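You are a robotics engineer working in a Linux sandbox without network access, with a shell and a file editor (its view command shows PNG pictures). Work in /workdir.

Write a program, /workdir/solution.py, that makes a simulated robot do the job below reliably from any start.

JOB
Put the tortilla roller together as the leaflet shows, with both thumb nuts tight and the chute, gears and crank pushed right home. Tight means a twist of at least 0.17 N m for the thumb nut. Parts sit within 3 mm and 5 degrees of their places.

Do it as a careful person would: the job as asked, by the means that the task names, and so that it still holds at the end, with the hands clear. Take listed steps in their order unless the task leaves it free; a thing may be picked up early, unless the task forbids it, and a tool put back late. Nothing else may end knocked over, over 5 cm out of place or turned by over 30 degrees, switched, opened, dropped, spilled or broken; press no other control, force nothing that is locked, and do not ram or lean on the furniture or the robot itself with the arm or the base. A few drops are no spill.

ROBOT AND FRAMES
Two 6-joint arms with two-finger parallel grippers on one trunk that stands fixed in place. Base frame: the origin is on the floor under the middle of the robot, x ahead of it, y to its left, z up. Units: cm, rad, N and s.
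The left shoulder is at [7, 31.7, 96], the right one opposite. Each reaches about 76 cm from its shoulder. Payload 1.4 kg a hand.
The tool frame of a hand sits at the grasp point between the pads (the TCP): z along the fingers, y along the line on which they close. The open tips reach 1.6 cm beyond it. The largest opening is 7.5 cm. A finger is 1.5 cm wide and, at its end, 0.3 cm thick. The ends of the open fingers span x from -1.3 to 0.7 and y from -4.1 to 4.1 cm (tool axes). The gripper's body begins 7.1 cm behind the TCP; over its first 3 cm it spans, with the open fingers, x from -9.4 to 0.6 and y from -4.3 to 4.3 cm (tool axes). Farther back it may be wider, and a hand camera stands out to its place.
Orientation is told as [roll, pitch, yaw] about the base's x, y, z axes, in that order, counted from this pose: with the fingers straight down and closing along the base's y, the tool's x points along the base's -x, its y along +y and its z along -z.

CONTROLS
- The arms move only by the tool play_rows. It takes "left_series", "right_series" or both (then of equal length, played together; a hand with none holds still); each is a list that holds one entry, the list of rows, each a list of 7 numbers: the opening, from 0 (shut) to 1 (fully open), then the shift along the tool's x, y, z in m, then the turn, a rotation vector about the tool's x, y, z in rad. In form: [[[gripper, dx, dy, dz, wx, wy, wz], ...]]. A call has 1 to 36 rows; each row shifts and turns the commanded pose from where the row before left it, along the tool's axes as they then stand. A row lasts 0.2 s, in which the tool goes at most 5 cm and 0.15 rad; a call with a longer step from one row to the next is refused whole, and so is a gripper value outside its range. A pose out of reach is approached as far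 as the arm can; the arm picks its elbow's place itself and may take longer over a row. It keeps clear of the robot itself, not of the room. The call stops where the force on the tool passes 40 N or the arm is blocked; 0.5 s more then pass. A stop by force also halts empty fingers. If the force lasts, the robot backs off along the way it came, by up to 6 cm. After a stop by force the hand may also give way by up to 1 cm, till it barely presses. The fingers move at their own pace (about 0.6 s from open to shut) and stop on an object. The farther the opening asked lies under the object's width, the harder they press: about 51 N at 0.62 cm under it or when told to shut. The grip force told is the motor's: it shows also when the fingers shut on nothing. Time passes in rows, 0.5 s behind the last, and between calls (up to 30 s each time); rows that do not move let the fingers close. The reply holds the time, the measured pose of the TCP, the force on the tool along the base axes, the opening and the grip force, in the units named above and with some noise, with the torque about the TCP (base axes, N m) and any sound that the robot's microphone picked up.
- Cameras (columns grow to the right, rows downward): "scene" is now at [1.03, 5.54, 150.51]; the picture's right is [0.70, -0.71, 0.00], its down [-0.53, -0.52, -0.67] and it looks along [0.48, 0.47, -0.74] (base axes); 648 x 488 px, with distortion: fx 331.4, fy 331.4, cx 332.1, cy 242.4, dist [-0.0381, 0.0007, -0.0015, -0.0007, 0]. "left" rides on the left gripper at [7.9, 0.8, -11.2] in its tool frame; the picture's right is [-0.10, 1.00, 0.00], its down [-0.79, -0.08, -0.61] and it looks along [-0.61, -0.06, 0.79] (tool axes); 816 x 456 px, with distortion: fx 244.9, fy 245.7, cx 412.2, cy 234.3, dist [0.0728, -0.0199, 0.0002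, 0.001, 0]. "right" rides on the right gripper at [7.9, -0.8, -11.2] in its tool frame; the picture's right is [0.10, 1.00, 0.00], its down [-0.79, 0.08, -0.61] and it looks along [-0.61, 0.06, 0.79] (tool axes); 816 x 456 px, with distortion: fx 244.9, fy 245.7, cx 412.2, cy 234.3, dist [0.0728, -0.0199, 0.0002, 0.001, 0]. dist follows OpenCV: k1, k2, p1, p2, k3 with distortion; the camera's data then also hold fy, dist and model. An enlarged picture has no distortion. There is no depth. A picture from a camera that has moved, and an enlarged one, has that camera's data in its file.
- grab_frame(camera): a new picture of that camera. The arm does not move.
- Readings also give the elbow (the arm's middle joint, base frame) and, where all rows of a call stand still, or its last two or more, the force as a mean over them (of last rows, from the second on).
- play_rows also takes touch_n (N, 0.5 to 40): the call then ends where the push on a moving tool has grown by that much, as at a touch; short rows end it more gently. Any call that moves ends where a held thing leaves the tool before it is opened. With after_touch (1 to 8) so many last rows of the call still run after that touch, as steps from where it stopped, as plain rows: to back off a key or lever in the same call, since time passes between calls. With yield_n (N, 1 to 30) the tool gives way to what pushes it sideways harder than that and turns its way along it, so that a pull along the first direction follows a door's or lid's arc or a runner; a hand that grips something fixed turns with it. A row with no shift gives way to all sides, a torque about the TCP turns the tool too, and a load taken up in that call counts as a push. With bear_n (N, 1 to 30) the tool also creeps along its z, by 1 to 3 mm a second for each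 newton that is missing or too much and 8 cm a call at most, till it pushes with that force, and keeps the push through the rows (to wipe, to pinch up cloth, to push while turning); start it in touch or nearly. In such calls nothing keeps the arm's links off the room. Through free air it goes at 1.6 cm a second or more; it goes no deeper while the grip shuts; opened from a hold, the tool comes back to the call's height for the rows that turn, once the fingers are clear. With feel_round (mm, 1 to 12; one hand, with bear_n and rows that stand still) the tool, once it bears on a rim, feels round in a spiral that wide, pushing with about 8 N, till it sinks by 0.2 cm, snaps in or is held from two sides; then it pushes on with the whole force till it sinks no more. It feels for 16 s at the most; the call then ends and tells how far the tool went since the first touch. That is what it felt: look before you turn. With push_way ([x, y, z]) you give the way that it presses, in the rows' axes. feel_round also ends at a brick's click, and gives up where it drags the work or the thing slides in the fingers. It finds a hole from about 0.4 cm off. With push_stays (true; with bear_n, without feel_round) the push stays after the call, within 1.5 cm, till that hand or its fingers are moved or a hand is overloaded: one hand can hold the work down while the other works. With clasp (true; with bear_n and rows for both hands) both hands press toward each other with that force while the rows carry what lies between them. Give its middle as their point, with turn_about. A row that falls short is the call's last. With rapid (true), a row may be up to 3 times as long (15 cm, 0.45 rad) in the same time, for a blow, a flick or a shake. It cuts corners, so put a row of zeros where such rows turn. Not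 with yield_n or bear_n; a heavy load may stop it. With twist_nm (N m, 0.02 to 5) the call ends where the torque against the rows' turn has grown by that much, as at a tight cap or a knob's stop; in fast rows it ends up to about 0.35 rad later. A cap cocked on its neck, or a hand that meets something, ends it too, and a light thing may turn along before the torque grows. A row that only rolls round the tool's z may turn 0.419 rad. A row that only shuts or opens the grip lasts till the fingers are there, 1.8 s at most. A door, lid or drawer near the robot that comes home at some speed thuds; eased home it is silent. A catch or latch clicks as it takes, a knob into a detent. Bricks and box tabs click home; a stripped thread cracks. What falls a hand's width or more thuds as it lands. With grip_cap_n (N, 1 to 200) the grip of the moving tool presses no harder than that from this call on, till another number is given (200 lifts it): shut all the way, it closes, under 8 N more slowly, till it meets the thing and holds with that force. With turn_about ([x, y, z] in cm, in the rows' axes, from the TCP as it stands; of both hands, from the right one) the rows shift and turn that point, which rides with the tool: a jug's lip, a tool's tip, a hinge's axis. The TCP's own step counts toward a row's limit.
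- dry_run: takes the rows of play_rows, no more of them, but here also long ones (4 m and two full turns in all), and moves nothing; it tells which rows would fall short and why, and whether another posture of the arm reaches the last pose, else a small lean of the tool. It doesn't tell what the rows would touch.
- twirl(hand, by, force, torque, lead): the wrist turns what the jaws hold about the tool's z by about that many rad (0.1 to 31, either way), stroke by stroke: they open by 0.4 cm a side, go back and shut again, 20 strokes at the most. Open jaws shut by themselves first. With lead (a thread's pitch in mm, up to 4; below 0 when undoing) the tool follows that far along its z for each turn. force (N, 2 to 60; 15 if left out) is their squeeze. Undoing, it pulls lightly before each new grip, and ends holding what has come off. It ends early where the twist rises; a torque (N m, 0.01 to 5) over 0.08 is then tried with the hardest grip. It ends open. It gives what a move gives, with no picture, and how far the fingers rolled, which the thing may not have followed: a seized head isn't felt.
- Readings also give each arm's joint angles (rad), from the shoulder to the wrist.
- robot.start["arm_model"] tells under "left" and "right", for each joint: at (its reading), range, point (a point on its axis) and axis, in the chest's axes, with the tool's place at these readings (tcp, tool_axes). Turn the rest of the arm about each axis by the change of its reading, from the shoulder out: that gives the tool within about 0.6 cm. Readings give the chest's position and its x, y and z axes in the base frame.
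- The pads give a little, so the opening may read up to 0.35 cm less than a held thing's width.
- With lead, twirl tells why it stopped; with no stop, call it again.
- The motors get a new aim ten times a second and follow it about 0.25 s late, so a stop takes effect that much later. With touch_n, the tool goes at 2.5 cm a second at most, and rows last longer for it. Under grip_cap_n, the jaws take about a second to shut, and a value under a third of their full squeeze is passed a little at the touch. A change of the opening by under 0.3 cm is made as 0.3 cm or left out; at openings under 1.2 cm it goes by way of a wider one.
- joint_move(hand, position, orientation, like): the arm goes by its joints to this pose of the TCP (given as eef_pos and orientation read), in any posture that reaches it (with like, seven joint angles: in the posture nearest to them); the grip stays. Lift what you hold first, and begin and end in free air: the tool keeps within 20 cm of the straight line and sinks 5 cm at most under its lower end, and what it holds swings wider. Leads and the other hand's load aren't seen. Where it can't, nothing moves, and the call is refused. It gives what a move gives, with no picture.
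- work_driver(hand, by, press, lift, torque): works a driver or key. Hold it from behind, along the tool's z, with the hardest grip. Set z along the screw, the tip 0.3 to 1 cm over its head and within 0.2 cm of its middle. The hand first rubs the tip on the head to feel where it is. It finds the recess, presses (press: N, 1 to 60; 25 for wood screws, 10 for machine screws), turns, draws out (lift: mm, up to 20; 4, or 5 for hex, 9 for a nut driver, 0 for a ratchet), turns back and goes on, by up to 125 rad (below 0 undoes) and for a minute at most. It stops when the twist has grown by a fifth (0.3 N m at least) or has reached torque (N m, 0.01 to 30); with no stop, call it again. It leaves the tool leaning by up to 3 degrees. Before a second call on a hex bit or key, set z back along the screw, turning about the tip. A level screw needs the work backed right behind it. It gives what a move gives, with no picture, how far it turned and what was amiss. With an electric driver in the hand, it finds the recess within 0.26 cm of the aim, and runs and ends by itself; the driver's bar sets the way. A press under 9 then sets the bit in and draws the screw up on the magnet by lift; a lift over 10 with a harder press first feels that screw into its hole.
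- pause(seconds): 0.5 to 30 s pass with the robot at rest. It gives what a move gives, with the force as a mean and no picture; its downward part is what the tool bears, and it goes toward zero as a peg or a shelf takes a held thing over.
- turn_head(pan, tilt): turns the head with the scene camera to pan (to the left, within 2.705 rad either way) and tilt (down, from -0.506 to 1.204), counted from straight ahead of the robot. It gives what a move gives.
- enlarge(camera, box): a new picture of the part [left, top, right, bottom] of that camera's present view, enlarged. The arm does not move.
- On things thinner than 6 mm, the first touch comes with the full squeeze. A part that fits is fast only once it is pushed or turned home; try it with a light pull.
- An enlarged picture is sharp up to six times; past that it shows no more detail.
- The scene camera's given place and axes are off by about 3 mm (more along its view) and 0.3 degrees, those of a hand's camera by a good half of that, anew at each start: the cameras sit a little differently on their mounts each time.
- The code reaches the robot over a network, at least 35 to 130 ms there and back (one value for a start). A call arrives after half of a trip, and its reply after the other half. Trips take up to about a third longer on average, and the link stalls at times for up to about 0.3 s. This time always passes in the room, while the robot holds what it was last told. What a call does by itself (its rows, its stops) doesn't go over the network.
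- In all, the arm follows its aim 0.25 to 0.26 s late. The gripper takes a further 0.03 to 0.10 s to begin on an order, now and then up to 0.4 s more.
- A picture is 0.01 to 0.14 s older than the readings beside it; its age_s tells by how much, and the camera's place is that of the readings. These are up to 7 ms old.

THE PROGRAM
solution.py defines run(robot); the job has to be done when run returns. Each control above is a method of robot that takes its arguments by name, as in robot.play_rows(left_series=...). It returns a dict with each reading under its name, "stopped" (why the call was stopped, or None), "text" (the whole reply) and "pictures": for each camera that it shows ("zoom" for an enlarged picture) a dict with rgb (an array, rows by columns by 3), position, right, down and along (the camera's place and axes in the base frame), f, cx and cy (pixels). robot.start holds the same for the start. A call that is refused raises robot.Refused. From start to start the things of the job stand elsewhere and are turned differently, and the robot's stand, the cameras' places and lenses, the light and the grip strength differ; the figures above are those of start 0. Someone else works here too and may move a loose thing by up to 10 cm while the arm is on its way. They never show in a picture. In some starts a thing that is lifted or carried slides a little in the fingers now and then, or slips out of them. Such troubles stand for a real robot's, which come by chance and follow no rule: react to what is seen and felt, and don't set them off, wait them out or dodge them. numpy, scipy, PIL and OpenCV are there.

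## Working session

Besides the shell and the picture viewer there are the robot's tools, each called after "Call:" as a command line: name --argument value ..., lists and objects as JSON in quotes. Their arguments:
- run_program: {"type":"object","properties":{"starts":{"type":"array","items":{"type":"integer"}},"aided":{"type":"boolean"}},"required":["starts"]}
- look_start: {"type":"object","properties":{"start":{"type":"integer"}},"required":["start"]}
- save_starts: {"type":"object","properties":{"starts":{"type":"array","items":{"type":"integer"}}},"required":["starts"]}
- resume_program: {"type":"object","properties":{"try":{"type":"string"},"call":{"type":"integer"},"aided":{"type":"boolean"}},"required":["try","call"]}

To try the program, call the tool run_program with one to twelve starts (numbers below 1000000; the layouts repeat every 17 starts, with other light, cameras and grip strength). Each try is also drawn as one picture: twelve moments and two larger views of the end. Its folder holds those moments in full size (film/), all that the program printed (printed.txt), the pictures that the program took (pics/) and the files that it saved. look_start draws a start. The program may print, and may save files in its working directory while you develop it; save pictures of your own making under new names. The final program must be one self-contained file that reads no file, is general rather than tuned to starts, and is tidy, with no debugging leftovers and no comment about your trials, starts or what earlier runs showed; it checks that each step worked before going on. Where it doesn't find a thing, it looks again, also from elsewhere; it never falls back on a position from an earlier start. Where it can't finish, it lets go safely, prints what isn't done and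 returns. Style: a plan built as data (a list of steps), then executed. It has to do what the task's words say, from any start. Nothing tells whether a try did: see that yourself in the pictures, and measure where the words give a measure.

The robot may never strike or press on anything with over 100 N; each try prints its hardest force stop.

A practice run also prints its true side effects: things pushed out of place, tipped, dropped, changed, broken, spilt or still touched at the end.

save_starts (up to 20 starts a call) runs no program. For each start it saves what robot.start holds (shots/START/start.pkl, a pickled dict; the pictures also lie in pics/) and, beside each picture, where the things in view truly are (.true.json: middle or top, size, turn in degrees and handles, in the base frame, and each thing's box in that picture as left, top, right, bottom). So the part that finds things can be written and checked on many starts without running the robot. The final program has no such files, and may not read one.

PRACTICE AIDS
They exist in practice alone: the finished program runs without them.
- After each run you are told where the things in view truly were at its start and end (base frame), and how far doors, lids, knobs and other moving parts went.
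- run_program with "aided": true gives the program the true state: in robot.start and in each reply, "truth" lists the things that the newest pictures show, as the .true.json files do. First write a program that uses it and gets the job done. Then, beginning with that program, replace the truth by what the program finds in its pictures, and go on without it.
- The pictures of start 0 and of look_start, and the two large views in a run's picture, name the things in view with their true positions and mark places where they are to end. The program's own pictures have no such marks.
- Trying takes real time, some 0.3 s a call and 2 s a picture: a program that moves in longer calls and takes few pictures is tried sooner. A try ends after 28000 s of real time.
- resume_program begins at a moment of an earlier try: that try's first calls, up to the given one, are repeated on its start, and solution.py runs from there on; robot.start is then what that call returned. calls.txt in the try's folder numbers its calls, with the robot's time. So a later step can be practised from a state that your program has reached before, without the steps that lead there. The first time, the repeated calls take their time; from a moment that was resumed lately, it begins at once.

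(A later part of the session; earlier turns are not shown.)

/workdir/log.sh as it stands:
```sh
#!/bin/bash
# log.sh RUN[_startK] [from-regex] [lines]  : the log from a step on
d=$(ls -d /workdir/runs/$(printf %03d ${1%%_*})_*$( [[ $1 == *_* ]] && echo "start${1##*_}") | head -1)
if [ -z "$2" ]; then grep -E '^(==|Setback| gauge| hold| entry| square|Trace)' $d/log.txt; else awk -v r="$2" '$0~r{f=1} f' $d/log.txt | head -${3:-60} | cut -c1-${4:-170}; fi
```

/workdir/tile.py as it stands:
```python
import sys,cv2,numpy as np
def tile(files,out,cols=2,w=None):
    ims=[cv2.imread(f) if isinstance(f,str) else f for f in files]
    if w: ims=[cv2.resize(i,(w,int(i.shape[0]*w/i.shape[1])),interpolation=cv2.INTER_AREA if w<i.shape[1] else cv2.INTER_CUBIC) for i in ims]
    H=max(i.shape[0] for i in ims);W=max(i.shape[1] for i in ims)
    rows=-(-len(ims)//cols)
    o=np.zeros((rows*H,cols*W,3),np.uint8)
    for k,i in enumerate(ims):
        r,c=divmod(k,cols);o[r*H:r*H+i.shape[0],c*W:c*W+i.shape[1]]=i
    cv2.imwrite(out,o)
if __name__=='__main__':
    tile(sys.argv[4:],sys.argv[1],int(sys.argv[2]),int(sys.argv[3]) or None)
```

```bash
cd /workdir; cat src/i_hands.py
```

```text
# ---------------------------------------------------------------- handling parts

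FRAME_BOX = corners((-9, -8, 3), (9, 8, 14))
FIT_FLOOR = np.diag(np.array([0.012] * 3 + [0.0006] * 3) ** 2)
# Where to offer a part, time after time: along the line in which its place is least sure, across that, and how twisted.
OFFERS = [(0, 0, 0), (0.16, 0, 0), (-0.16, 0, 0), (0.08, 0.14, 0.08), (0.08, -0.14, -0.08), (0.3, 0, 0), (0, 0, -0.08), (0, 0, 0.08),
          (-0.08, 0.14, 0), (-0.08, -0.14, 0), (0.24, 0.14, 0), (0.24, -0.14, 0), (-0.3, 0, 0)]


def travel(room, arm, end, pace=3.5):
    """Takes the arm round everything to these joint angles, with the part that it holds."""
    carry = room.carry if room.carry and room.carry.arm is arm else None
    load = carry and moved(carry.held, carry.part.kind.skin)
    way = route(arm, arm.angles, end, max(arm.opening, arm.asked), room.obstacles(arm, [carry and carry.part]), load)
    if way is None:
        raise Trouble(f'the {arm.name} arm finds no free way')
    stopped = arm.follow(way, pace)
    if stopped:
        raise Trouble(f'the {arm.name} arm was stopped: {stopped}')


def park(room, but=None):
    for arm in room.arms:
        if arm is not but and norm(arm.angles - arm.home) > 0.1:
            travel(room, arm, arm.home)


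def go_to(room, arm, tool):
    park(room, arm)
    travel(room, arm, angles_for(arm.side, tool))


def sight(room, arm, points=None, without=(), more=()):
    """Looks at the frame, and so learns where the hand truly is. Returns the view, or None if the frame isn't made out."""
    view = arm.look(moved(room.frame, FRAME_BOX) if points is None else points)
    view.blocked_by += room.sights(without) + list(more)
    pivot = moved(room.frame, (0, 0, 8))
    fit = Fit(FRAME, room.frame, [view], 1.5 * arm.doubt(pivot), pivot=pivot, most=1200)
    if fit.match < 0.5 or fit.count < 120:
        return None
    arm.learn(room.frame @ inverse(fit.pose) @ arm.pose, fit.spread + FIT_FLOOR, pivot)
    view.pose, view.blocked_by = arm.pose @ arm.mount, [(hand_shape(arm.opening), arm.pose)]
    return view


def close_up(room, arm, points, without):
    view = arm.look(points)
    view.blocked_by += room.sights([room.board, *without]) + [(FRAME, room.frame)]
    return view


def tools_at(point, azimuths, leans, rolls, contact):
    """Tool poses that put the contact (tool axes) on the point, leaning from straight down toward each azimuth."""
    turns = np.array([(azimuth, -lean, roll) for azimuth in azimuths for lean in leans for roll in rolls])
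    tools = np.tile(np.eye(4), (len(turns), 1, 1))
    tools[:, :3, :3] = Rotation.from_euler('ZYZ', turns).as_matrix() @ DOWNWARD
    tools[:, :3, 3] = point - tools[:, :3, :3] @ contact
    return tools


def effort(arm, angles):
    return np.linalg.norm((angles - arm.angles) * JOINT_LEVERS, axis=1) / 60 + 0.1 / arm.slack(angles)


def calibrate(room, arm):
    """Shows the frame to the hand's camera in a few unlike postures; tells whether it was made out in enough of them."""
    arm.check_mount()
    tried, seen = [], 0
    for _ in range(8):
        options = viewpoints(room, arm, moved(room.frame, (0, 0, 7)), (28, 34) if seen else (32, 40), 4 if seen else 6)[0]
        if not len(options) or seen == 4:
            break
        price = effort(arm, options)
        for angles in tried:
            price += 4 * np.exp(-np.linalg.norm((options - angles) * [2, 2, 2, 1.5, 1.5, 0.8], axis=1))
        travel(room, arm, options[np.argmin(price)])
        tried.append(arm.angles)
        seen += sight(room, arm) is not None
    return seen >= 3


def calibrate_arms(room):
    for arm in room.arms:
        park(room, arm)
        if arm not in room.hands and calibrate(room, arm):
            room.hands.append(arm)
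    if not room.hands:
        raise Trouble('neither hand makes out the frame')


def look_from(room, target, price_of, distances=(18, 22), arms=None):
    """Takes a hand's camera to where it sees the target freely, from a direction with a low price. Returns the arm."""
    obstacles, offers = room.obstacles(None), []
    for arm in arms or room.hands:
        angles, eyes = viewpoints(room, arm, target, distances, 2.5)
        if len(angles):
            ways = (eyes - target) / np.linalg.norm(eyes - target, axis=1, keepdims=True)
            gaps = obstacles.distance(target + ways[:, None] * np.arange(3, 16.0)[:, None], 1.0).min(1)
            prices = effort(arm, angles) + price_of(ways) + 5 * (1 - np.maximum(gaps, 0))
            offers.append((prices.min(), arm, angles[prices.argmin()]))
    if not offers:
        raise Trouble('no hand can look there')
    _, arm, angles = min(offers, key=lambda offer: offer[0])
    park(room, arm)
    arm.asked = WIDEST
    travel(room, arm, angles)
    return arm


def best_of(fits):
    return max(fits, key=lambda fit: fit.match)


def phases(kind):
    """The turns from which to fit a part with teeth or ridges."""
    pitch = {GEAR: TOOTH, NUT: RIDGE}.get(kind)
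    return [turn(kind.axle, share * pitch) for share in (0, -1 / 3, 1 / 3)] if pitch else [np.eye(4)]


def fit_lying(kind, pose, view, shifts, yaw, most=700):
    """Fits a part that lies on a level surface. A gear is fitted by its patch of colour first, then by its teeth."""
    def doubt(shifts, yaw):
        free = leeway(pose, shifts, (0.005, 0.005, yaw))
        return free if kind.axle is None else np.column_stack([free, np.append(np.zeros(3), pose[:3, :3] @ kind.axle * 0.05)])

    if kind is GEAR and shifts[0] > 0.2:
        patches = view.stencil('gold', 0.7 * view.focal[0] / moved(inverse(view.pose), pose[:3, 3])[2])
        pose = Fit(GEAR_BLANK, pose, [patches], leeway(pose, shifts, (0.005, 0.005, yaw)), most=280).pose
        shifts, yaw = np.minimum(shifts, 0.15), min(yaw, 0.05)
    return best_of(Fit(kind.shape, pose @ phase, [view], doubt(shifts, yaw), most=most) for phase in phases(kind))


def end_match(kind, pose, view):
    """How well the two tips of a roller show where they would be with it lying this way round."""
    lengthwise, scores = unit(np.subtract(*view.project(moved(pose, (X, -X))))), []
    for spin in np.arange(12) * np.pi / 24:
        outline = Outline(kind.shape, pose @ turn(X, spin), view, 2500)
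        x = outline.points[:, 0]
        tips = ((x < kind.shape.low[0] + 0.15) | (x > kind.shape.high[0] - 0.15)) & (np.abs(outline.across @ lengthwise) > 0.6)
        scores.append(outline.support()[tips].sum() / (tips.sum() + 3) if tips.any() else 0)
    return np.mean(np.sort(scores)[-4:])


def right_way_round(kind, pose, view, margin=0.0):
    other = turn(Z, np.pi, pose[:3, 3]) @ pose
    return other if end_match(kind, other, view) > end_match(kind, pose, view) + margin else pose


def refit(room, arm, part, shifts=(0.5, 0.5, 0.35), yaw=0.06):
    """Looks at a lying part from the hand and corrects its pose. Returns the view."""
    kind, view = part.kind, close_up(room, arm, part.corners(1.0 + shifts[0]), [part])
    fit = fit_lying(kind, part.pose, view, shifts, yaw)
    if fit.match < 0.65 or fit.weakest < 0.45:
        wider = fit_lying(kind, part.pose, view, (1.2, 1.2, 0.3), 0.15)
        fit = wider if wider.match > fit.match + 0.05 else fit
    if fit.match < 0.5 and part.tumbled:
        spot = shift(*part.centre[:2], room.ground(part.centre))
        other = best_of(fit_lying(kind, spot @ pose, view, (0.8, 0.8, 0.15), 0.1, 280) for pose in lying(kind, kind.rests))
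        fit = other if other.match > 0.6 else fit
    if fit.match < 0.5 or fit.weakest < 0.3 or fit.count < 60:
        part.tumbled = True
        part.missed_at.append(part.centre)
        raise Trouble(f'the {kind.name} is not where it was')
    part.pose = fit.pose
    return view


class Carry:
    """A part in a hand; `held` is its pose in the tool's axes."""

    def __init__(self, room, part, hold):
        self.room, self.part, self.arm, self.width = room, part, hold.arm, hold.width
        self.held, self.match = inverse(hold.grip), 0.7

    @property
    def pose(self):
        return self.arm.pose @ self.held

    def tool_for(self, pose):
        return pose @ inverse(self.held)

    def gripping(self):
        return max(self.width - 0.6, 0.1) < self.arm.opening < self.width + 0.5

    def block(self, view):
        view.blocked_by = view.blocked_by[:1] + self.room.sights([self.part, self.room.board]) + [(FRAME, self.room.frame)]
        return view

    def made_out(self):
        """Looks closely at how the part lies in the hand, and tells whether it is found there, or else is out of sight."""
        kind, tool, best = self.part.kind, self.arm.pose, None
        self.part.pose = self.pose
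        view = self.block(self.arm.look(self.part.corners(1.0)))
        for scale in (1, 3, 8):
            doubt = leeway(tool, np.array([0.15, 0.04, 0.15]) * scale, np.array([0.015, 0.04, 0.015]) * scale, tool)
            fit = Fit(kind.shape, self.pose, [view], doubt, pivot=moved(tool, (0, 0, 1)))
            if best is None or fit.match + fit.weakest > best.match + best.weakest + 0.08:
                best = fit
            if best.match > self.match - 0.07 and best.weakest > 0.45:
                break
            if best.count < 40:
                return True
        if best.match < 0.45 or best.weakest < 0.25:
            return False
        self.held, self.part.pose, self.match = inverse(tool) @ best.pose, best.pose, best.match
        return True

    def inspect(self):
        if not (self.gripping() and self.made_out()):
            self.part.tumbled = True
            raise Trouble(f'the {self.part.kind.name} has slipped')

    def has_slid(self, view):
        """Whether a wider view shows the part elsewhere in the hand than it was."""
        tool = self.arm.pose
        doubt = np.hstack([leeway(tool, (0.1, 0.1, 0.01), 0, view.pose)[:, :3], leeway(tool, 0, (0.01, 0.03, 0.01), tool)[:, 3:]])
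        fit = Fit(self.part.kind.shape, self.pose, [self.block(view)], doubt)
        change = doubt @ fit.state
        return fit.match < self.match - 0.1 or norm(change[:3]) > 0.06 or norm(change[3:]) * self.part.kind.size > 0.15

    def bring(self, pose):
        travel(self.room, self.arm, angles_for(self.arm.side, self.tool_for(pose)), 2.5)

    def watch(self):
        """Looks at the part with the scene camera, and so learns where the hand is."""
        view = self.room.scene(self.part.corners(1.0), [self.part])
        view.blocked_by.append((FRAME, self.room.frame))
        pivot = self.part.centre
        fit = Fit(self.part.kind.shape, self.pose, [view], 2 * self.arm.doubt(pivot), pivot=pivot)
        if fit.match < 0.55 or fit.count < 120:
            return False
        self.arm.learn(self.tool_for(fit.pose), fit.spread + 9 * FIT_FLOOR, pivot)
        return True

    def measure(self):
        """Finds the part's pose from what the cameras see of it and of the frame."""
        self.part.pose = self.pose
        points = np.vstack([self.part.corners(0.5), moved(self.room.frame, FRAME_BOX)])
        view = sight(self.room, self.arm, points, [self.part], [(self.part.kind.shape, self.pose)])
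        if view is None or not self.gripping() or self.has_slid(view):
            self.inspect()
        known = (self.part.kind.size > 12 and self.watch()) or view is not None
        self.part.pose = self.pose
        return known

    def align(self, pose, within):
        for _ in range(3):
            known = self.measure()
            miss = gap(self.pose, pose)
            if known and norm(miss[:3]) < within and norm(miss[3:]) * max(self.part.kind.size, 6) < 3 * within:
                return
            self.arm.glide(self.tool_for(pose))

    def offer(self, near, inside, unsure=None):
        """Offers the part to its opening, each time a little elsewhere, till it has gone in. Tells whether it has."""
        way = unit((inside - near)[:3, 3])
        sideways = unit(np.cross(way, (self.arm.pose @ self.arm.mount - self.pose)[:3, 3] if unsure is None else unsure))
        across = np.array([np.cross(sideways, way), sideways])
        for *offset, twist in OFFERS:
            aside = nudge(np.append(offset @ across, way * twist * (self.part.kind in (GEAR, CRANK))), near[:3, 3])
            self.arm.play([self.tool_for(shift(*-way * back) @ aside @ near) for back in (0.5, 0.5, 0.25, 0.05)])
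            self.measure()
            self.arm.play([self.tool_for(aside @ between(near, inside, share)) for share in (0, 0.05, 0.15, 0.3, 0.5, 0.75, 1)])
            self.measure()
            miss = gap(inside, self.pose)
            if miss[:3] @ way > -0.33 and norm(across @ miss[:3]) < 0.3 and norm(across @ miss[3:]) < 0.12:
                return True
            self.arm.glide(shift(*-way * (0.4 + norm((inside - near)[:3, 3]))) @ self.arm.pose)
        return False

    def lead(self, pose, touch=10):
        """Takes the part slowly to the pose, unless it meets something."""
        self.arm.glide(self.tool_for(pose), 0.4, touch_n=touch)

    def short_of(self, pose, way):
        return float((pose[:3, 3] - self.pose[:3, 3]) @ way)

    def let_go(self):
        self.part.pose, self.room.carry = self.pose, None
        self.arm.grip(self.width + LET_GO)
        self.arm.glide(self.arm.pose @ shift(z=-3), 0.6)


def hover(room, planner):
    """Takes a hand over the lying part and makes sure of its place. Returns the hold to take."""
    part = planner.part
    for _ in range(3):
        hold, believed = planner.hold(room.hands), part.pose
        if hold is None:
            break
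        arm, tool = hold.arm, believed @ hold.same @ hold.grip @ shift(z=-HOVER)
        wide = min(hold.width + 3, WIDEST)
        arm.asked = wide if clearance(arm, angles_for(arm.side, tool), wide, room.obstacles(None)) > 0.7 else hold.width + REACH_IN
        go_to(room, arm, tool)
        if norm(part.centre - room.frame[:3, 3]) < 22:
            sight(room, arm)
        view = refit(room, arm, part)
        if part.kind in (PLAIN, FORMING):
            part.pose = right_way_round(part.kind, part.pose, view, 0.1)
        hold = planner.hold([arm], arm.pose)
        if hold is not None and norm(gap(tool, part.pose @ hold.same @ hold.grip @ shift(z=-HOVER)) * [1, 1, 1, 5, 5, 5]) < 2.5:
            return hold
    raise Trouble(f'no hand can take the {part.kind.name}')


def pinch(room, part, hold):
    """Goes down from where the hand hovers, and shuts it on the part."""
    arm, grip = hold.arm, hold.same @ hold.grip
    arm.asked = hold.width + REACH_IN
    arm.glide(part.pose @ grip @ shift(z=-2))
    refit(room, arm, part, (0.15, 0.15, 0.15), 0.02)
    tool = part.pose @ grip
    part.poor_holds.append(tool)
    if arm.play([tool @ shift(z=z) for z in (-1.8, -1.6, -1.2, -0.7, -0.25, 0)], touch_n=20) or arm.home_in(tool, 0.12, 1):
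        arm.glide(tool @ shift(z=-HOVER))
        raise Trouble(f'the hand met something on its way to the {part.kind.name}')
    arm.grip(0)
    room.carry = Carry(room, part, hold)


def lift(carry):
    carry.arm.glide(shift(z=1.5) @ carry.arm.pose, 0.5)
    carry.inspect()
    carry.part.missed_at, carry.part.poor_holds = [], carry.part.poor_holds[:-1]


def drag(carry, poses):
    """Draws the part through these poses and leaves it there."""
    tools = [carry.tool_for(pose) for pose in poses]
    carry.arm.play([step for a, b in zip([carry.arm.pose, *tools], tools) for step in carry.arm.line(a, b, 0.7)])
    carry.let_go()
    carry.part.tumbled = True


def put_down(carry, entry):
    carry.bring(entry.poses[0])
    carry.part.tumbled |= not carry.made_out()
    carry.lead(entry.poses[-1], 12)
    carry.let_go()
    carry.part.pose = shift(z=TABLE - moved(entry.poses[-1], carry.part.kind.skin)[:, 2].min()) @ entry.poses[-1]
```

```bash
cd /workdir; cat dev/full.py; for k in 0 5 6 9 13; do echo "#### $k"; ./log.sh 45_$k | cut -c1-140 | tail -32; done
```

```text
"""the whole plan with logs and snapshots"""
from run import *
import json
OPT=json.load(open('/workdir/dev/opt.json'))
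_print=print
def P(*a): _print(*a,flush=True)
def snapshot(room,tag):
    link=room.link; robot=link.robot; link.robot=None; room.calls=CALLS[0]
    pics=link.readings.pop('pictures',None)
    for o in (*room.arms,room.head):
        o.lens.slopes,o.lens.paints={}, {}
    View.__getstate__=_viewstate
    pickle.dump(room,open(f"snap_{link.readings['time']:.1f}.pkl",'wb')); link.robot=robot; del View.__getstate__
    P(f"== {tag} (call {CALLS[0]}, t={link.readings['time']:.0f}, real {time.time()-T0:.0f})")
def _red(self): return (_kind,(self.name,))
def _kind(name): return next(k for k in vars(lib).values() if isinstance(k,Kind) and k.name==name)
Kind.__reduce__=_red
def _viewstate(self):
    d=dict(self.__dict__); d.update(smooth=None,tones=None,rgb=None,slopes={},paints={},blocked_by=[]); return d
def wrap_fn(owner,name,after=None,before=None):
    f=getattr(owner,name)
    def g(*a,**k):
        if before: before(*a,**k)
        r=f(*a,**k)
        if after: after(r,*a,**k)
        return r
    setattr(owner,name,g)
ROOM=[None]
def R(M): return rel(ROOM[0],M)
wrap_fn(lib,'attempt',before=lambda room,step,failed: snapshot(room,step.title+(' AFTER SETBACK' if failed else '')))
wrap_fn(lib,'gauge',after=lambda r,room,slot: P(f' gauge {slot.name} {r:.2f}'))
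wrap_fn(lib,'read_square',after=lambda r,*a: P(f' square {wrap(r,np.pi/2)/DEG:.1f}'))
wrap_fn(lib,'end_match',after=lambda r,*a: P(f'   ends {r:.2f}'))
wrap_fn(lib,'look_for',after=lambda r,room,view,kinds,l: cv2.imwrite(f'map{CALLS[0]}.jpg',draw(view.unbounded(),room.sights(),most=500)) if kinds[0] is NUT else 0)
wrap_fn(lib,'survey',after=lambda r,room: 0)
def _hold(h,pl,arms,near=None):
    if h is None: P(' hold NONE'); return
    T=inverse(pl.room.frame)@pl.part.pose@h.same@h.grip; P(f' hold {pl.kind.name} {h.arm.name} cost={h.cost:.1f} w={h.width:.1f} p={T[:3,3].round(1)} z={T[:3,2].round(2)} y={T[:3,1].round(2)}')
wrap_fn(Planner,'hold',after=_hold)
def _entry(e,pl,c,rest_first=False):
    if e is None: P(' entry NONE'); return
    T=inverse(pl.room.frame)@c.tool_for(e.poses[-1]); P(f' entry final={e.final} cost={e.cost:.1f} p={T[:3,3].round(1)} z={T[:3,2].round(2)} y={T[:3,1].round(2)}')
wrap_fn(Planner,'entry',after=_entry)
wrap_fn(Carry,'measure',after=lambda r,c: P(f'  at {R(c.pose)}',r))
wrap_fn(Carry,'lead',after=lambda r,c,*a: P(f'  led {R(c.pose)} f={c.arm.force}'))
wrap_fn(Carry,'let_go',before=lambda c: P(f'  let go {R(c.pose)}'))
wrap_fn(Arm,'grip',after=lambda r,a,o,**k: P(f'  grip {a.opening}') if o==0 else 0)
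T0=time.time()
_c=Link.call
def capped(self,control,**a):
    if self.readings['time']>OPT.get('cap',1900): raise RuntimeError('time cap')
    return _c(self,control,**a)
Link.call=capped
def run(robot):
    VERB[0]=OPT.get('verb',0)
    if robot.start['time']>0.5:
        k=os.path.basename(os.getcwd()).split('_')[1]
        f=min(sorted(glob.glob(f"/workdir/runs/*_{k}/snap_*.pkl"))[::-1],key=lambda f:abs(float(f.split('_')[-1][:-4])-robot.start['time']))
        room=pickle.load(open(f,'rb')); P('time',robot.start['time'],f)
        room.link.robot=robot; room.link.readings.update(robot.start); CALLS[0]=room.calls; P('resumed from',f)
    else: room=Room(Link(robot))
    ROOM[0]=room
    for p in room.parts: p.__dict__.setdefault('perched',False)
    if OPT.get('exec'): exec(OPT['exec'])
    if 'until' in OPT: del lib.PLAN[OPT['until']:]
    lib.MOST_SETBACKS=OPT.get('setbacks',4)
    out=sys.stdout; sys.stdout=open('log.txt','w')
    try:
        exec(open('/workdir/dev/'+OPT['test']).read(),dict(globals(),room=room)) if OPT.get('test') else lib.work(room,robot.Refused)
        snapshot(room,'end'); free_the_hands(room)
        photo(room,moved(room.frame,FRAME_BOX*1.5),'end')
    except Exception: traceback.print_exc(file=sys.stdout)
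    P({k:round(v) for k,v in SPENT.items()},'cpu',round(time.process_time()))
    pickle.dump(TIMES,open('times.pkl','wb'))
    sys.stdout.close(); sys.stdout=out
    L=open('log.txt').read().split('\n')
    print(*[l[:200] for l in L if l.startswith(('Setback','Traceback')) or 'rror' in l],*[l for l in L if l.startswith('==')][-1:],f'undone {sum(not is_done(room,s) for s in lib.PLAN)}',sep='\n')
#### 0
== find the frame (call 0, t=0, real 1)
== find the parts (call 5, t=9, real 14)
== learn where the hands truly are (call 21, t=39, real 97)
== clear the way for the chute (call 40, t=76, real 134)
 hold chute left cost=11.0 w=0.3 p=[15.6 -6.   4. ] z=[-0.12  0.13 -0.99] y=[-0.73 -0.69  0.  ]
== set the chute on the base (call 40, t=76, real 135)
 hold chute left cost=11.0 w=0.3 p=[15.6 -6.   4. ] z=[-0.12  0.13 -0.99] y=[-0.73 -0.69  0.  ]
 hold chute left cost=13.1 w=0.3 p=[14.7 -5.   4. ] z=[-0.21  0.27 -0.94] y=[-0.73 -0.68 -0.03]
 entry final=False cost=0.7 p=[13.5 -4.5  4.4] z=[-0.    0.34 -0.94] y=[-1.   -0.01 -0.  ]
Setback at "set the chute on the base": the left arm was stopped: stopped in row 6 (left hand): the held thing left the tool; the commanded 
== set the chute on the base AFTER SETBACK (call 52, t=98, real 155)
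 hold chute left cost=11.0 w=0.3 p=[14.9 -6.4  4. ] z=[-0.09  0.14 -0.99] y=[-0.85 -0.53  0.  ]
 hold chute left cost=13.0 w=0.3 p=[14.9 -6.3  3.3] z=[-0.14  0.31 -0.94] y=[-0.85 -0.52 -0.04]
 entry final=False cost=0.7 p=[13.5 -6.   3.8] z=[ 0.    0.34 -0.94] y=[-1.   -0.01 -0.01]
 hold chute left cost=1.6 w=0.3 p=[26.6 -7.7  3.3] z=[ 0.    0.5  -0.87] y=[-1. -0.  0.]
 hold chute left cost=1.7 w=0.3 p=[26.4 -7.7  3.3] z=[ 0.    0.5  -0.87] y=[-1. -0. -0.]
 entry final=True cost=0.0 p=[  6.6 -11.2   4.5] z=[ 0.    0.5  -0.87] y=[-1. -0. -0.]
 gauge base 4.81
== push the chute home (call 133, t=235, real 335)
 gauge base 0.01
== lay the plain roller in the rear slots (call 142, t=252, real 351)
 hold plain roller left cost=1.6 w=4.0 p=[-22.    9.4   3. ] z=[-0.01 -0.03 -1.  ] y=[ 0.05  1.   -0.03]
 hold plain roller left cost=4.7 w=4.0 p=[-22.    9.3   3.1] z=[-0.16  0.06 -0.99] y=[0.06 1.   0.05]
 entry final=True cost=0.0 p=[-0.3  1.8 10.4] z=[ 0.2   0.33 -0.92] y=[-0.   -0.94 -0.34]
 gauge rear 0.08
== lay the forming roller in the front slots (call 166, t=286, real 391)
Setback at "lay the forming roller in the front slots": no forming roller is to be seen.
== lay the forming roller in the front slots AFTER SETBACK (call 166, t=286, real 391)
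Setback at "lay the forming roller in the front slots": no forming roller is to be seen.
== end (call 201, t=376, real 512)
#### 5
== find the frame (call 0, t=0, real 1)
== find the parts (call 5, t=9, real 13)
== learn where the hands truly are (call 13, t=27, real 74)
== clear the way for the chute (call 32, t=62, real 109)
 hold bar left cost=23.0 w=1.8 p=[ -7.1 -13.1   2.5] z=[-0.01  0.35 -0.94] y=[-1.   -0.02  0.01]
 hold bar left cost=23.3 w=1.8 p=[ -7.  -13.3   2.6] z=[-0.01  0.37 -0.93] y=[-1.   -0.01  0.  ]
 entry final=False cost=0.7 p=[ 11.8 -13.4   2.4] z=[ 0.17  0.3  -0.94] y=[-0.86  0.5   0.  ]
 hold chute right cost=1.5 w=0.3 p=[23.5 -4.5  3.4] z=[ 0.04  0.49 -0.87] y=[-1.    0.07 -0.  ]
== set the chute on the base (call 48, t=90, real 141)
 hold chute right cost=1.5 w=0.3 p=[23.5 -4.5  3.4] z=[ 0.04  0.49 -0.87] y=[-1.    0.07 -0.  ]
 hold chute right cost=1.6 w=0.3 p=[23.6 -4.4  3.3] z=[ 0.03  0.5  -0.87] y=[-1.    0.07  0.  ]
 entry final=True cost=0.0 p=[  6.5 -11.    4.6] z=[-0.    0.5  -0.87] y=[-1.  0.  0.]
 gauge base 5.31
== push the chute home (call 79, t=132, real 186)
 gauge base 1.26
 gauge base 1.26
 gauge base 1.26
Setback at "push the chute home": the chute does not go home.
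== push the chute home AFTER SETBACK (call 107, t=189, real 229)
 gauge base 1.28
 gauge base 1.26
 gauge base 1.27
Setback at "push the chute home": the chute does not go home.
== end (call 143, t=257, real 298)
#### 6
 gauge rear 0.05
== lay the forming roller in the front slots (call 160, t=272, real 365)
 hold forming roller left cost=4.3 w=4.0 p=[-27.4   4.8   3.7] z=[ 0.17  0.12 -0.98] y=[-0.05  0.99  0.11]
 hold forming roller left cost=4.7 w=4.0 p=[-27.7   4.6   3.4] z=[ 0.18  0.1  -0.98] y=[-0.05  0.99  0.09]
 entry final=True cost=2.2 p=[-0.3 -2.5 12. ] z=[ 0.17  0.34 -0.93] y=[0.   0.94 0.34]
 gauge front 0.18
== put a bearing bar on the left wall (call 185, t=303, real 401)
 hold bar left cost=1.9 w=1.8 p=[-18.2 -16.9   2.7] z=[ 0.21  0.28 -0.94] y=[-0.8  0.6 -0. ]
 hold bar left cost=2.0 w=1.8 p=[-18.3 -16.9   2.6] z=[ 0.21  0.27 -0.94] y=[-0.8  0.6  0. ]
 entry final=True cost=0.0 p=[-7.8 -0.4 13. ] z=[ 0.01  0.35 -0.94] y=[-1.    0.   -0.01]
 gauge left wall 0.06
== put a bearing bar on the right wall (call 208, t=332, real 434)
 hold bar right cost=2.0 w=1.8 p=[ 12.7 -18.5   2.6] z=[ 0.03  0.5  -0.87] y=[-1.    0.06 -0.01]
 hold bar right cost=2.0 w=1.8 p=[ 12.7 -18.5   2.6] z=[ 0.03  0.5  -0.87] y=[-1.    0.06 -0.  ]
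 entry final=False cost=0.7 p=[16.4 -3.5  2.5] z=[-0.25  0.43 -0.87] y=[-0.86 -0.51 -0.  ]
 hold bar right cost=1.9 w=1.8 p=[16.3 -3.6  2.6] z=[-0.25  0.43 -0.87] y=[-0.87 -0.5   0.  ]
 hold bar right cost=2.0 w=1.8 p=[16.5 -3.5  2.6] z=[-0.25  0.44 -0.86] y=[-0.87 -0.5  -0.  ]
 entry final=True cost=0.0 p=[ 7.9 -0.6 12.8] z=[-0.    0.5  -0.87] y=[-1.   -0.01  0.  ]
 gauge right wall 0.03
== start a thumb nut on the left stud (call 246, t=379, real 485)
 hold nut left cost=1.1 w=2.3 p=[  0.3 -18.2   2. ] z=[-0.03  0.5  -0.87] y=[-1.   -0.06 -0.  ]
 hold nut left cost=1.5 w=2.3 p=[  0.4 -18.2   2.1] z=[-0.05  0.5  -0.86] y=[-1.   -0.09  0.01]
 entry final=True cost=0.0 p=[-7.9 -0.5 14.9] z=[ 0.08  0.49 -0.87] y=[-0.99  0.17  0.01]
Setback at "start a thumb nut on the left stud": the left arm was stopped: stopped in row 8 (left hand): the held thing left the tool; the c
== start a thumb nut on the left stud AFTER SETBACK (call 256, t=393, real 501)
 hold nut left cost=1.5 w=2.3 p=[  5.  -17.9   2.1] z=[-0.23  0.45 -0.86] y=[-0.94 -0.32  0.09]
 hold nut left cost=17.7 w=2.3 p=[  4.5 -17.3   2.3] z=[-0.    0.02 -1.  ] y=[-0.35  0.94  0.02]
 hold nut right cost=1.3 w=2.3 p=[  4.8 -17.2   2.5] z=[-0.17 -0.04 -0.99] y=[-0.35  0.94  0.02]
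 hold nut right cost=1.5 w=2.3 p=[  4.8 -17.3   2.4] z=[-0.18 -0.02 -0.98] y=[-0.36  0.93  0.04]
Setback at "start a thumb nut on the left stud": the nut has slipped.
== end (call 288, t=442, real 576)
Traceback (most recent call last):
#### 9
 hold forming roller left cost=4.8 w=4.0 p=[-27.2  -4.8   3.8] z=[-0.   -0.09 -1.  ] y=[-0.03  1.   -0.09]
 entry final=True cost=2.2 p=[-0.2 -2.4 11.9] z=[-0.    0.36 -0.93] y=[0.   0.93 0.36]
 gauge front 0.27
== put a bearing bar on the left wall (call 171, t=282, real 372)
 hold bar left cost=1.9 w=1.8 p=[ 14.3 -13.4   2.7] z=[-0.16  0.3  -0.94] y=[-0.89 -0.46 -0.  ]
 hold bar left cost=2.1 w=1.8 p=[ 14.3 -13.4   2.7] z=[-0.16  0.31 -0.94] y=[-0.89 -0.45  0.  ]
 entry final=True cost=0.0 p=[-7.8 -0.5 12.9] z=[ 0.    0.34 -0.94] y=[-1.  0.  0.]
 gauge left wall 0.14
== put a bearing bar on the right wall (call 194, t=314, real 411)
 hold bar right cost=2.5 w=1.8 p=[ 32.1 -18.9   2.6] z=[-0.33  0.37 -0.87] y=[-0.75 -0.67  0.  ]
 hold bar right cost=2.6 w=1.8 p=[ 32.1 -18.8   2.7] z=[-0.34  0.38 -0.86] y=[-0.74 -0.67  0.  ]
 entry final=True cost=0.0 p=[ 7.8 -0.6 12.8] z=[-0.    0.5  -0.87] y=[-1. -0.  0.]
 gauge right wall 0.07
== start a thumb nut on the left stud (call 214, t=344, real 441)
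 hold nut left cost=1.1 w=2.3 p=[-12.9 -11.7   2.1] z=[ 0.41  0.11 -0.91] y=[-0.26  0.97 -0.  ]
 hold nut left cost=3.1 w=2.3 p=[-12.9 -11.7   1.9] z=[ 0.41  0.04 -0.91] y=[-0.1   0.99 -0.01]
 entry final=True cost=0.0 p=[-7.9 -0.5 14.9] z=[ 0.07  0.42 -0.91] y=[-0.98  0.18  0.  ]
 gauge left stud 0.59
== tighten the left thumb nut (call 234, t=375, real 475)
 gauge left stud 0.09
== start a thumb nut on the right stud (call 291, t=507, real 631)
 hold nut right cost=1.2 w=2.3 p=[-11.2 -16.    1.8] z=[-0.58  0.4  -0.71] y=[-0.57 -0.82 -0.  ]
 hold nut right cost=3.0 w=2.3 p=[-11.  -16.    1.8] z=[-0.63  0.31 -0.71] y=[-0.44 -0.9  -0.  ]
 entry final=True cost=0.0 p=[ 7.9 -0.8 14.6] z=[-0.12  0.69 -0.71] y=[-0.99 -0.17  0.  ]
 gauge right stud 0.58
== tighten the right thumb nut (call 317, t=547, real 684)
 gauge right stud 0.51
Setback at "tighten the right thumb nut": the nut is not made out on its stud.
== tighten the right thumb nut AFTER SETBACK (call 367, t=622, real 775)
 gauge right stud 0.40
Setback at "tighten the right thumb nut": the nut is not made out on its stud.
== end (call 393, t=675, real 852)
#### 13
== find the frame (call 0, t=0, real 0)
== find the parts (call 5, t=8, real 10)
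== learn where the hands truly are (call 13, t=30, real 82)
== clear the way for the chute (call 32, t=63, real 118)
 hold bar right cost=23.0 w=1.8 p=[ -5.4 -13.7   2.4] z=[-0.5   0.04 -0.87] y=[-0.08 -1.   -0.  ]
 hold bar right cost=23.2 w=1.8 p=[ -5.3 -13.7   2.4] z=[-0.5   0.04 -0.86] y=[-0.08 -1.   -0.  ]
 entry final=False cost=0.7 p=[18.  -1.6  2.4] z=[-0.01  0.5  -0.86] y=[-1.    0.    0.01]
 hold chute right cost=1.6 w=0.3 p=[25.2  8.2  3.4] z=[ 0.13  0.48 -0.87] y=[-0.97  0.25 -0.  ]
== set the chute on the base (call 46, t=88, real 148)
 hold chute right cost=1.6 w=0.3 p=[25.2  8.2  3.4] z=[ 0.13  0.48 -0.87] y=[-0.97  0.25 -0.  ]
 hold chute right cost=1.7 w=0.3 p=[25.3  8.2  3.1] z=[ 0.13  0.48 -0.87] y=[-0.97  0.25 -0.01]
 entry final=True cost=0.0 p=[  6.6 -11.2   4.5] z=[-0.    0.5  -0.87] y=[-1.  0.  0.]
 gauge base 5.47
== push the chute home (call 77, t=125, real 198)
 gauge base 0.04
== lay the plain roller in the rear slots (call 87, t=147, real 214)
 hold plain roller left cost=12.6 w=4.2 p=[-17.4  15.5   3.1] z=[ 0.02  0.52 -0.86] y=[-0.03 -0.86 -0.52]
 hold plain roller left cost=13.2 w=4.2 p=[-16.9  15.8   3.1] z=[ 0.04  0.52 -0.85] y=[-0.02 -0.85 -0.52]
 hold NONE
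Setback at "lay the plain roller in the rear slots": no hand can take the plain roller.
== lay the plain roller in the rear slots AFTER SETBACK (call 106, t=188, real 272)
 hold NONE
Setback at "lay the plain roller in the rear slots": no hand can take the plain roller.
== end (call 115, t=207, real 302)
```

```bash
cd /workdir; ls runs/045_start5; ls runs/045_start5/fits | tail -12; ./log.sh 45_5 'push the chute home .call 79' 60 200; cat fits.sh; cat runs/045_start5/printed.txt | tail -30
```

```text
calls.txt
end.png
film
film.png
fits
log.txt
map114.jpg
map12.jpg
pics
printed.txt
snap_0.0.pkl
snap_132.0.pkl
snap_189.1.pkl
snap_256.9.pkl
snap_26.9.pkl
snap_61.9.pkl
snap_8.8.pkl
snap_89.6.pkl
solution.py
times.pkl
166.jpg
167.jpg
168.jpg
169.jpg
170.jpg
171.jpg
172.jpg
173.jpg
174.jpg
175.jpg
176.jpg
177.jpg
== push the chute home (call 79, t=132, real 186)
  grip 0.0
   fit#57 frame m=0.86 w=0.85 n=489 d=[-0.04 -0.14 -0.13] [-0.7  0.4 -0.3] 0.1s
   call85 left {'touch_n': 15} p=[48.26, 7.82, 77.42] f=[-0.6, -0.9, 3.3] tq=[0.05, 0.05, 0.02] o=0.0 g=44.3 stopped in row 18 (left hand): the force on the tool changed by as muc 
   fit#58 frame m=0.83 w=0.80 n=672 d=[-0.01 -0.01  0.03] [-0.   0.1 -0. ] 0.1s
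   fit#59 chute m=0.79 w=0.62 n=346 d=[-0.02 -0.2   0.01] [0.1 0.3 0. ] 0.0s
   fit#60 chute m=0.79 w=0.62 n=346 d=[-0.02 -0.2   0.01] [0.1 0.3 0. ] 0.0s
   fit#61 chute m=0.78 w=0.61 n=304 d=[ 0.42 -0.2   0.02] [0.1 0.3 0. ] 0.0s
   fit#62 chute m=0.81 w=0.80 n=314 d=[-0.36 -0.22 -0.19] [-0.1  1.8  0.1] 0.0s
   fit#63 chute m=0.80 w=0.79 n=293 d=[ 0.08 -0.23 -0.18] [-0.1  1.8  0.1] 0.0s
   fit#64 chute m=0.79 w=0.78 n=316 d=[ 0.51 -0.24 -0.17] [-0.1  1.8  0.1] 0.0s
   fit#65 chute m=0.66 w=0.58 n=295 d=[-0.01 -0.27 -0.26] [-0.4  1.2 -0.1] 0.0s
   fit#66 chute m=0.66 w=0.59 n=295 d=[ 0.42 -0.28 -0.25] [-0.5  1.2 -0.1] 0.0s
   fit#67 chute m=0.66 w=0.58 n=297 d=[ 0.86 -0.29 -0.24] [-0.5  1.2 -0.1] 0.0s
   fit#68 chute m=0.43 w=0.01 n=292 d=[ 0.75 -0.35 -0.2 ] [-1.3  0.1 -0.4] 0.0s
   fit#69 chute m=0.47 w=0.00 n=281 d=[ 1.08 -0.37 -0.21] [-1.4  0.2 -0.4] 0.0s
   fit#70 chute m=0.46 w=0.24 n=269 d=[-0.68 -0.44  0.04] [ 0.5 -0.2  0.1] 0.0s
   fit#71 chute m=0.47 w=0.24 n=269 d=[-0.24 -0.44  0.05] [ 0.4 -0.2  0. ] 0.0s
   fit#72 chute m=0.44 w=0.23 n=268 d=[ 0.19 -0.45  0.07] [ 0.4 -0.2  0. ] 0.0s
   fit#73 chute m=0.42 w=0.28 n=278 d=[-0.45 -0.26 -0.06] [-0.7  0.1 -0.3] 0.0s
   fit#74 chute m=0.42 w=0.26 n=281 d=[-0.02 -0.27 -0.05] [-0.7  0.3 -0.5] 0.0s
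   fit#75 chute m=0.42 w=0.27 n=280 d=[ 0.41 -0.28 -0.03] [-0.7  0.2 -0.4] 0.0s
   fit#76 chute m=0.43 w=0.27 n=281 d=[ 0.86 -0.29 -0.02] [-0.8  0.2 -0.4] 0.0s
 gauge base 1.26
  grip 0.0
   fit#77 frame m=0.72 w=0.67 n=544 d=[ 0.12  0.2  -0.12] [-0.4  0.1  0.2] 0.1s
   call94 left {'touch_n': 15} p=[47.83, 8.35, 77.04] f=[0.1, -0.4, 1.2] tq=[-0.04, 0.02, -0.01] o=0.0 g=45.2 stopped in row 6 (left hand): the force on the tool changed by as much 
   fit#78 frame m=0.83 w=0.80 n=674 d=[ 0.  0. -0.] [ 0.  0. -0.] 0.1s
   fit#79 chute m=0.79 w=0.61 n=341 d=[-0.05 -0.18  0.01] [ 0.1  0.3 -0. ] 0.0s
   fit#80 chute m=0.79 w=0.61 n=341 d=[-0.05 -0.18  0.01] [ 0.1  0.3 -0. ] 0.0s
   fit#81 chute m=0.79 w=0.61 n=341 d=[ 0.39 -0.19  0.03] [ 0.1  0.3 -0. ] 0.0s
   fit#82 chute m=0.80 w=0.78 n=291 d=[-0.36 -0.21 -0.18] [-0.1  1.7  0.1] 0.0s
   fit#83 chute m=0.79 w=0.78 n=293 d=[ 0.08 -0.21 -0.17] [-0.2  1.7  0.1] 0.0s
   fit#84 chute m=0.77 w=0.75 n=293 d=[ 0.52 -0.22 -0.16] [-0.2  1.8  0. ] 0.0s
   fit#85 chute m=0.67 w=0.59 n=294 d=[-0.01 -0.25 -0.26] [-0.4  1.1 -0.1] 0.0s
   fit#86 chute m=0.67 w=0.59 n=295 d=[ 0.43 -0.26 -0.24] [-0.5  1.2 -0.2] 0.0s
   fit#87 chute m=0.66 w=0.59 n=294 d=[ 0.86 -0.27 -0.23] [-0.5  1.2 -0.2] 0.0s
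   fit#88 chute m=0.47 w=0.13 n=295 d=[ 1.02 -0.32 -0.16] [-1.1 -0.3 -0.5] 0.0s
   fit#89 chute m=0.44 w=0.01 n=290 d=[ 0.87 -0.35 -0.23] [-1.4  0.1 -0.5] 0.0s
   fit#90 chute m=0.51 w=0.22 n=269 d=[-0.27 -0.41 -0.4 ] [-2.1  0.4 -0.7] 0.0s
   fit#91 chute m=0.51 w=0.24 n=268 d=[ 0.14 -0.41 -0.38] [-2.   0.4 -0.8] 0.0s
   fit#92 chute m=0.51 w=0.25 n=268 d=[ 0.58 -0.41 -0.36] [-2.   0.4 -0.8] 0.0s
   fit#93 chute m=0.39 w=0.27 n=273 d=[-0.45 -0.25 -0.09] [-0.6  0.5 -1.2] 0.0s
   fit#94 chute m=0.43 w=0.29 n=279 d=[-0.02 -0.26 -0.05] [-0.8  0.2 -0.4] 0.0s
   fit#95 chute m=0.42 w=0.29 n=281 d=[ 0.41 -0.26 -0.05] [-0.8  0.4 -0.7] 0.0s
   fit#96 chute m=0.42 w=0.28 n=279 d=[ 0.84 -0.26 -0.03] [-0.7  0.3 -0.7] 0.0s
 gauge base 1.26
  grip 0.0
   fit#97 frame m=0.71 w=0.66 n=545 d=[-0.02 -0.03 -0.1 ] [-0.4  0.   0. ] 0.1s
   call104 left {'touch_n': 15} p=[47.76, 8.47, 77.06] f=[1.3, 0.4, 0.3] tq=[-0.01, 0.02, -0.03] o=0.0 g=44.3 stopped in row 7 (left hand): the force on the tool changed by as much 
   fit#98 frame m=0.84 w=0.80 n=671 d=[ 0.01  0.   -0.01] [ 0. -0.  0.] 0.1s
   fit#99 chute m=0.79 w=0.61 n=341 d=[-0.06 -0.18  0.02] [ 0.1  0.3 -0. ] 0.0s
   fit#100 chute m=0.79 w=0.61 n=341 d=[-0.06 -0.18  0.02] [ 0.1  0.3 -0. ] 0.0s
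   fit#101 chute m=0.79 w=0.61 n=341 d=[ 0.38 -0.19  0.03] [ 0.1  0.3 -0. ] 0.0s
   fit#102 chute m=0.81 w=0.79 n=293 d=[-0.37 -0.2  -0.18] [-0.1  1.7  0.1] 0.0s
   fit#103 chute m=0.80 w=0.79 n=302 d=[ 0.07 -0.21 -0.16] [-0.1  1.7  0.1] 0.0s
   fit#104 chute m=0.78 w=0.77 n=297 d=[ 0.51 -0.21 -0.15] [-0.1  1.7  0.1] 0.0s
   fit#105 chute m=0.67 w=0.59 n=295 d=[-0.02 -0.25 -0.25] [-0.5  1.1 -0.2] 0.0s
   fit#106 chute m=0.66 w=0.58 n=296 d=[ 0.42 -0.26 -0.23] [-0.5  1.1 -0.2] 0.0s
   fit#107 chute m=0.66 w=0.59 n=296 d=[ 0.85 -0.27 -0.22] [-0.6  1.2 -0.2] 0.0s
#!/bin/bash
# fits.sh RUN[_K] cols width idx...
d=$(ls -d /workdir/runs/$(printf %03d $((10#${1%%_*})))_*$( [[ $1 == *_* ]] && echo "start${1##*_}") | head -1); c=$2; w=$3; shift 3; f=""
for i in "$@"; do if [[ $i =~ ^[0-9]+$ ]]; then f="$f $d/fits/$(printf %03d $i).jpg"; else f="$f $d/$i"; fi; done
python /workdir/tile.py /workdir/pics/v.png $c $w $f
Setback at "push the chute home": the chute does not go home.
Setback at "push the chute home": the chute does not go home.
== end (call 143, t=257, real 298)
undone 16
```

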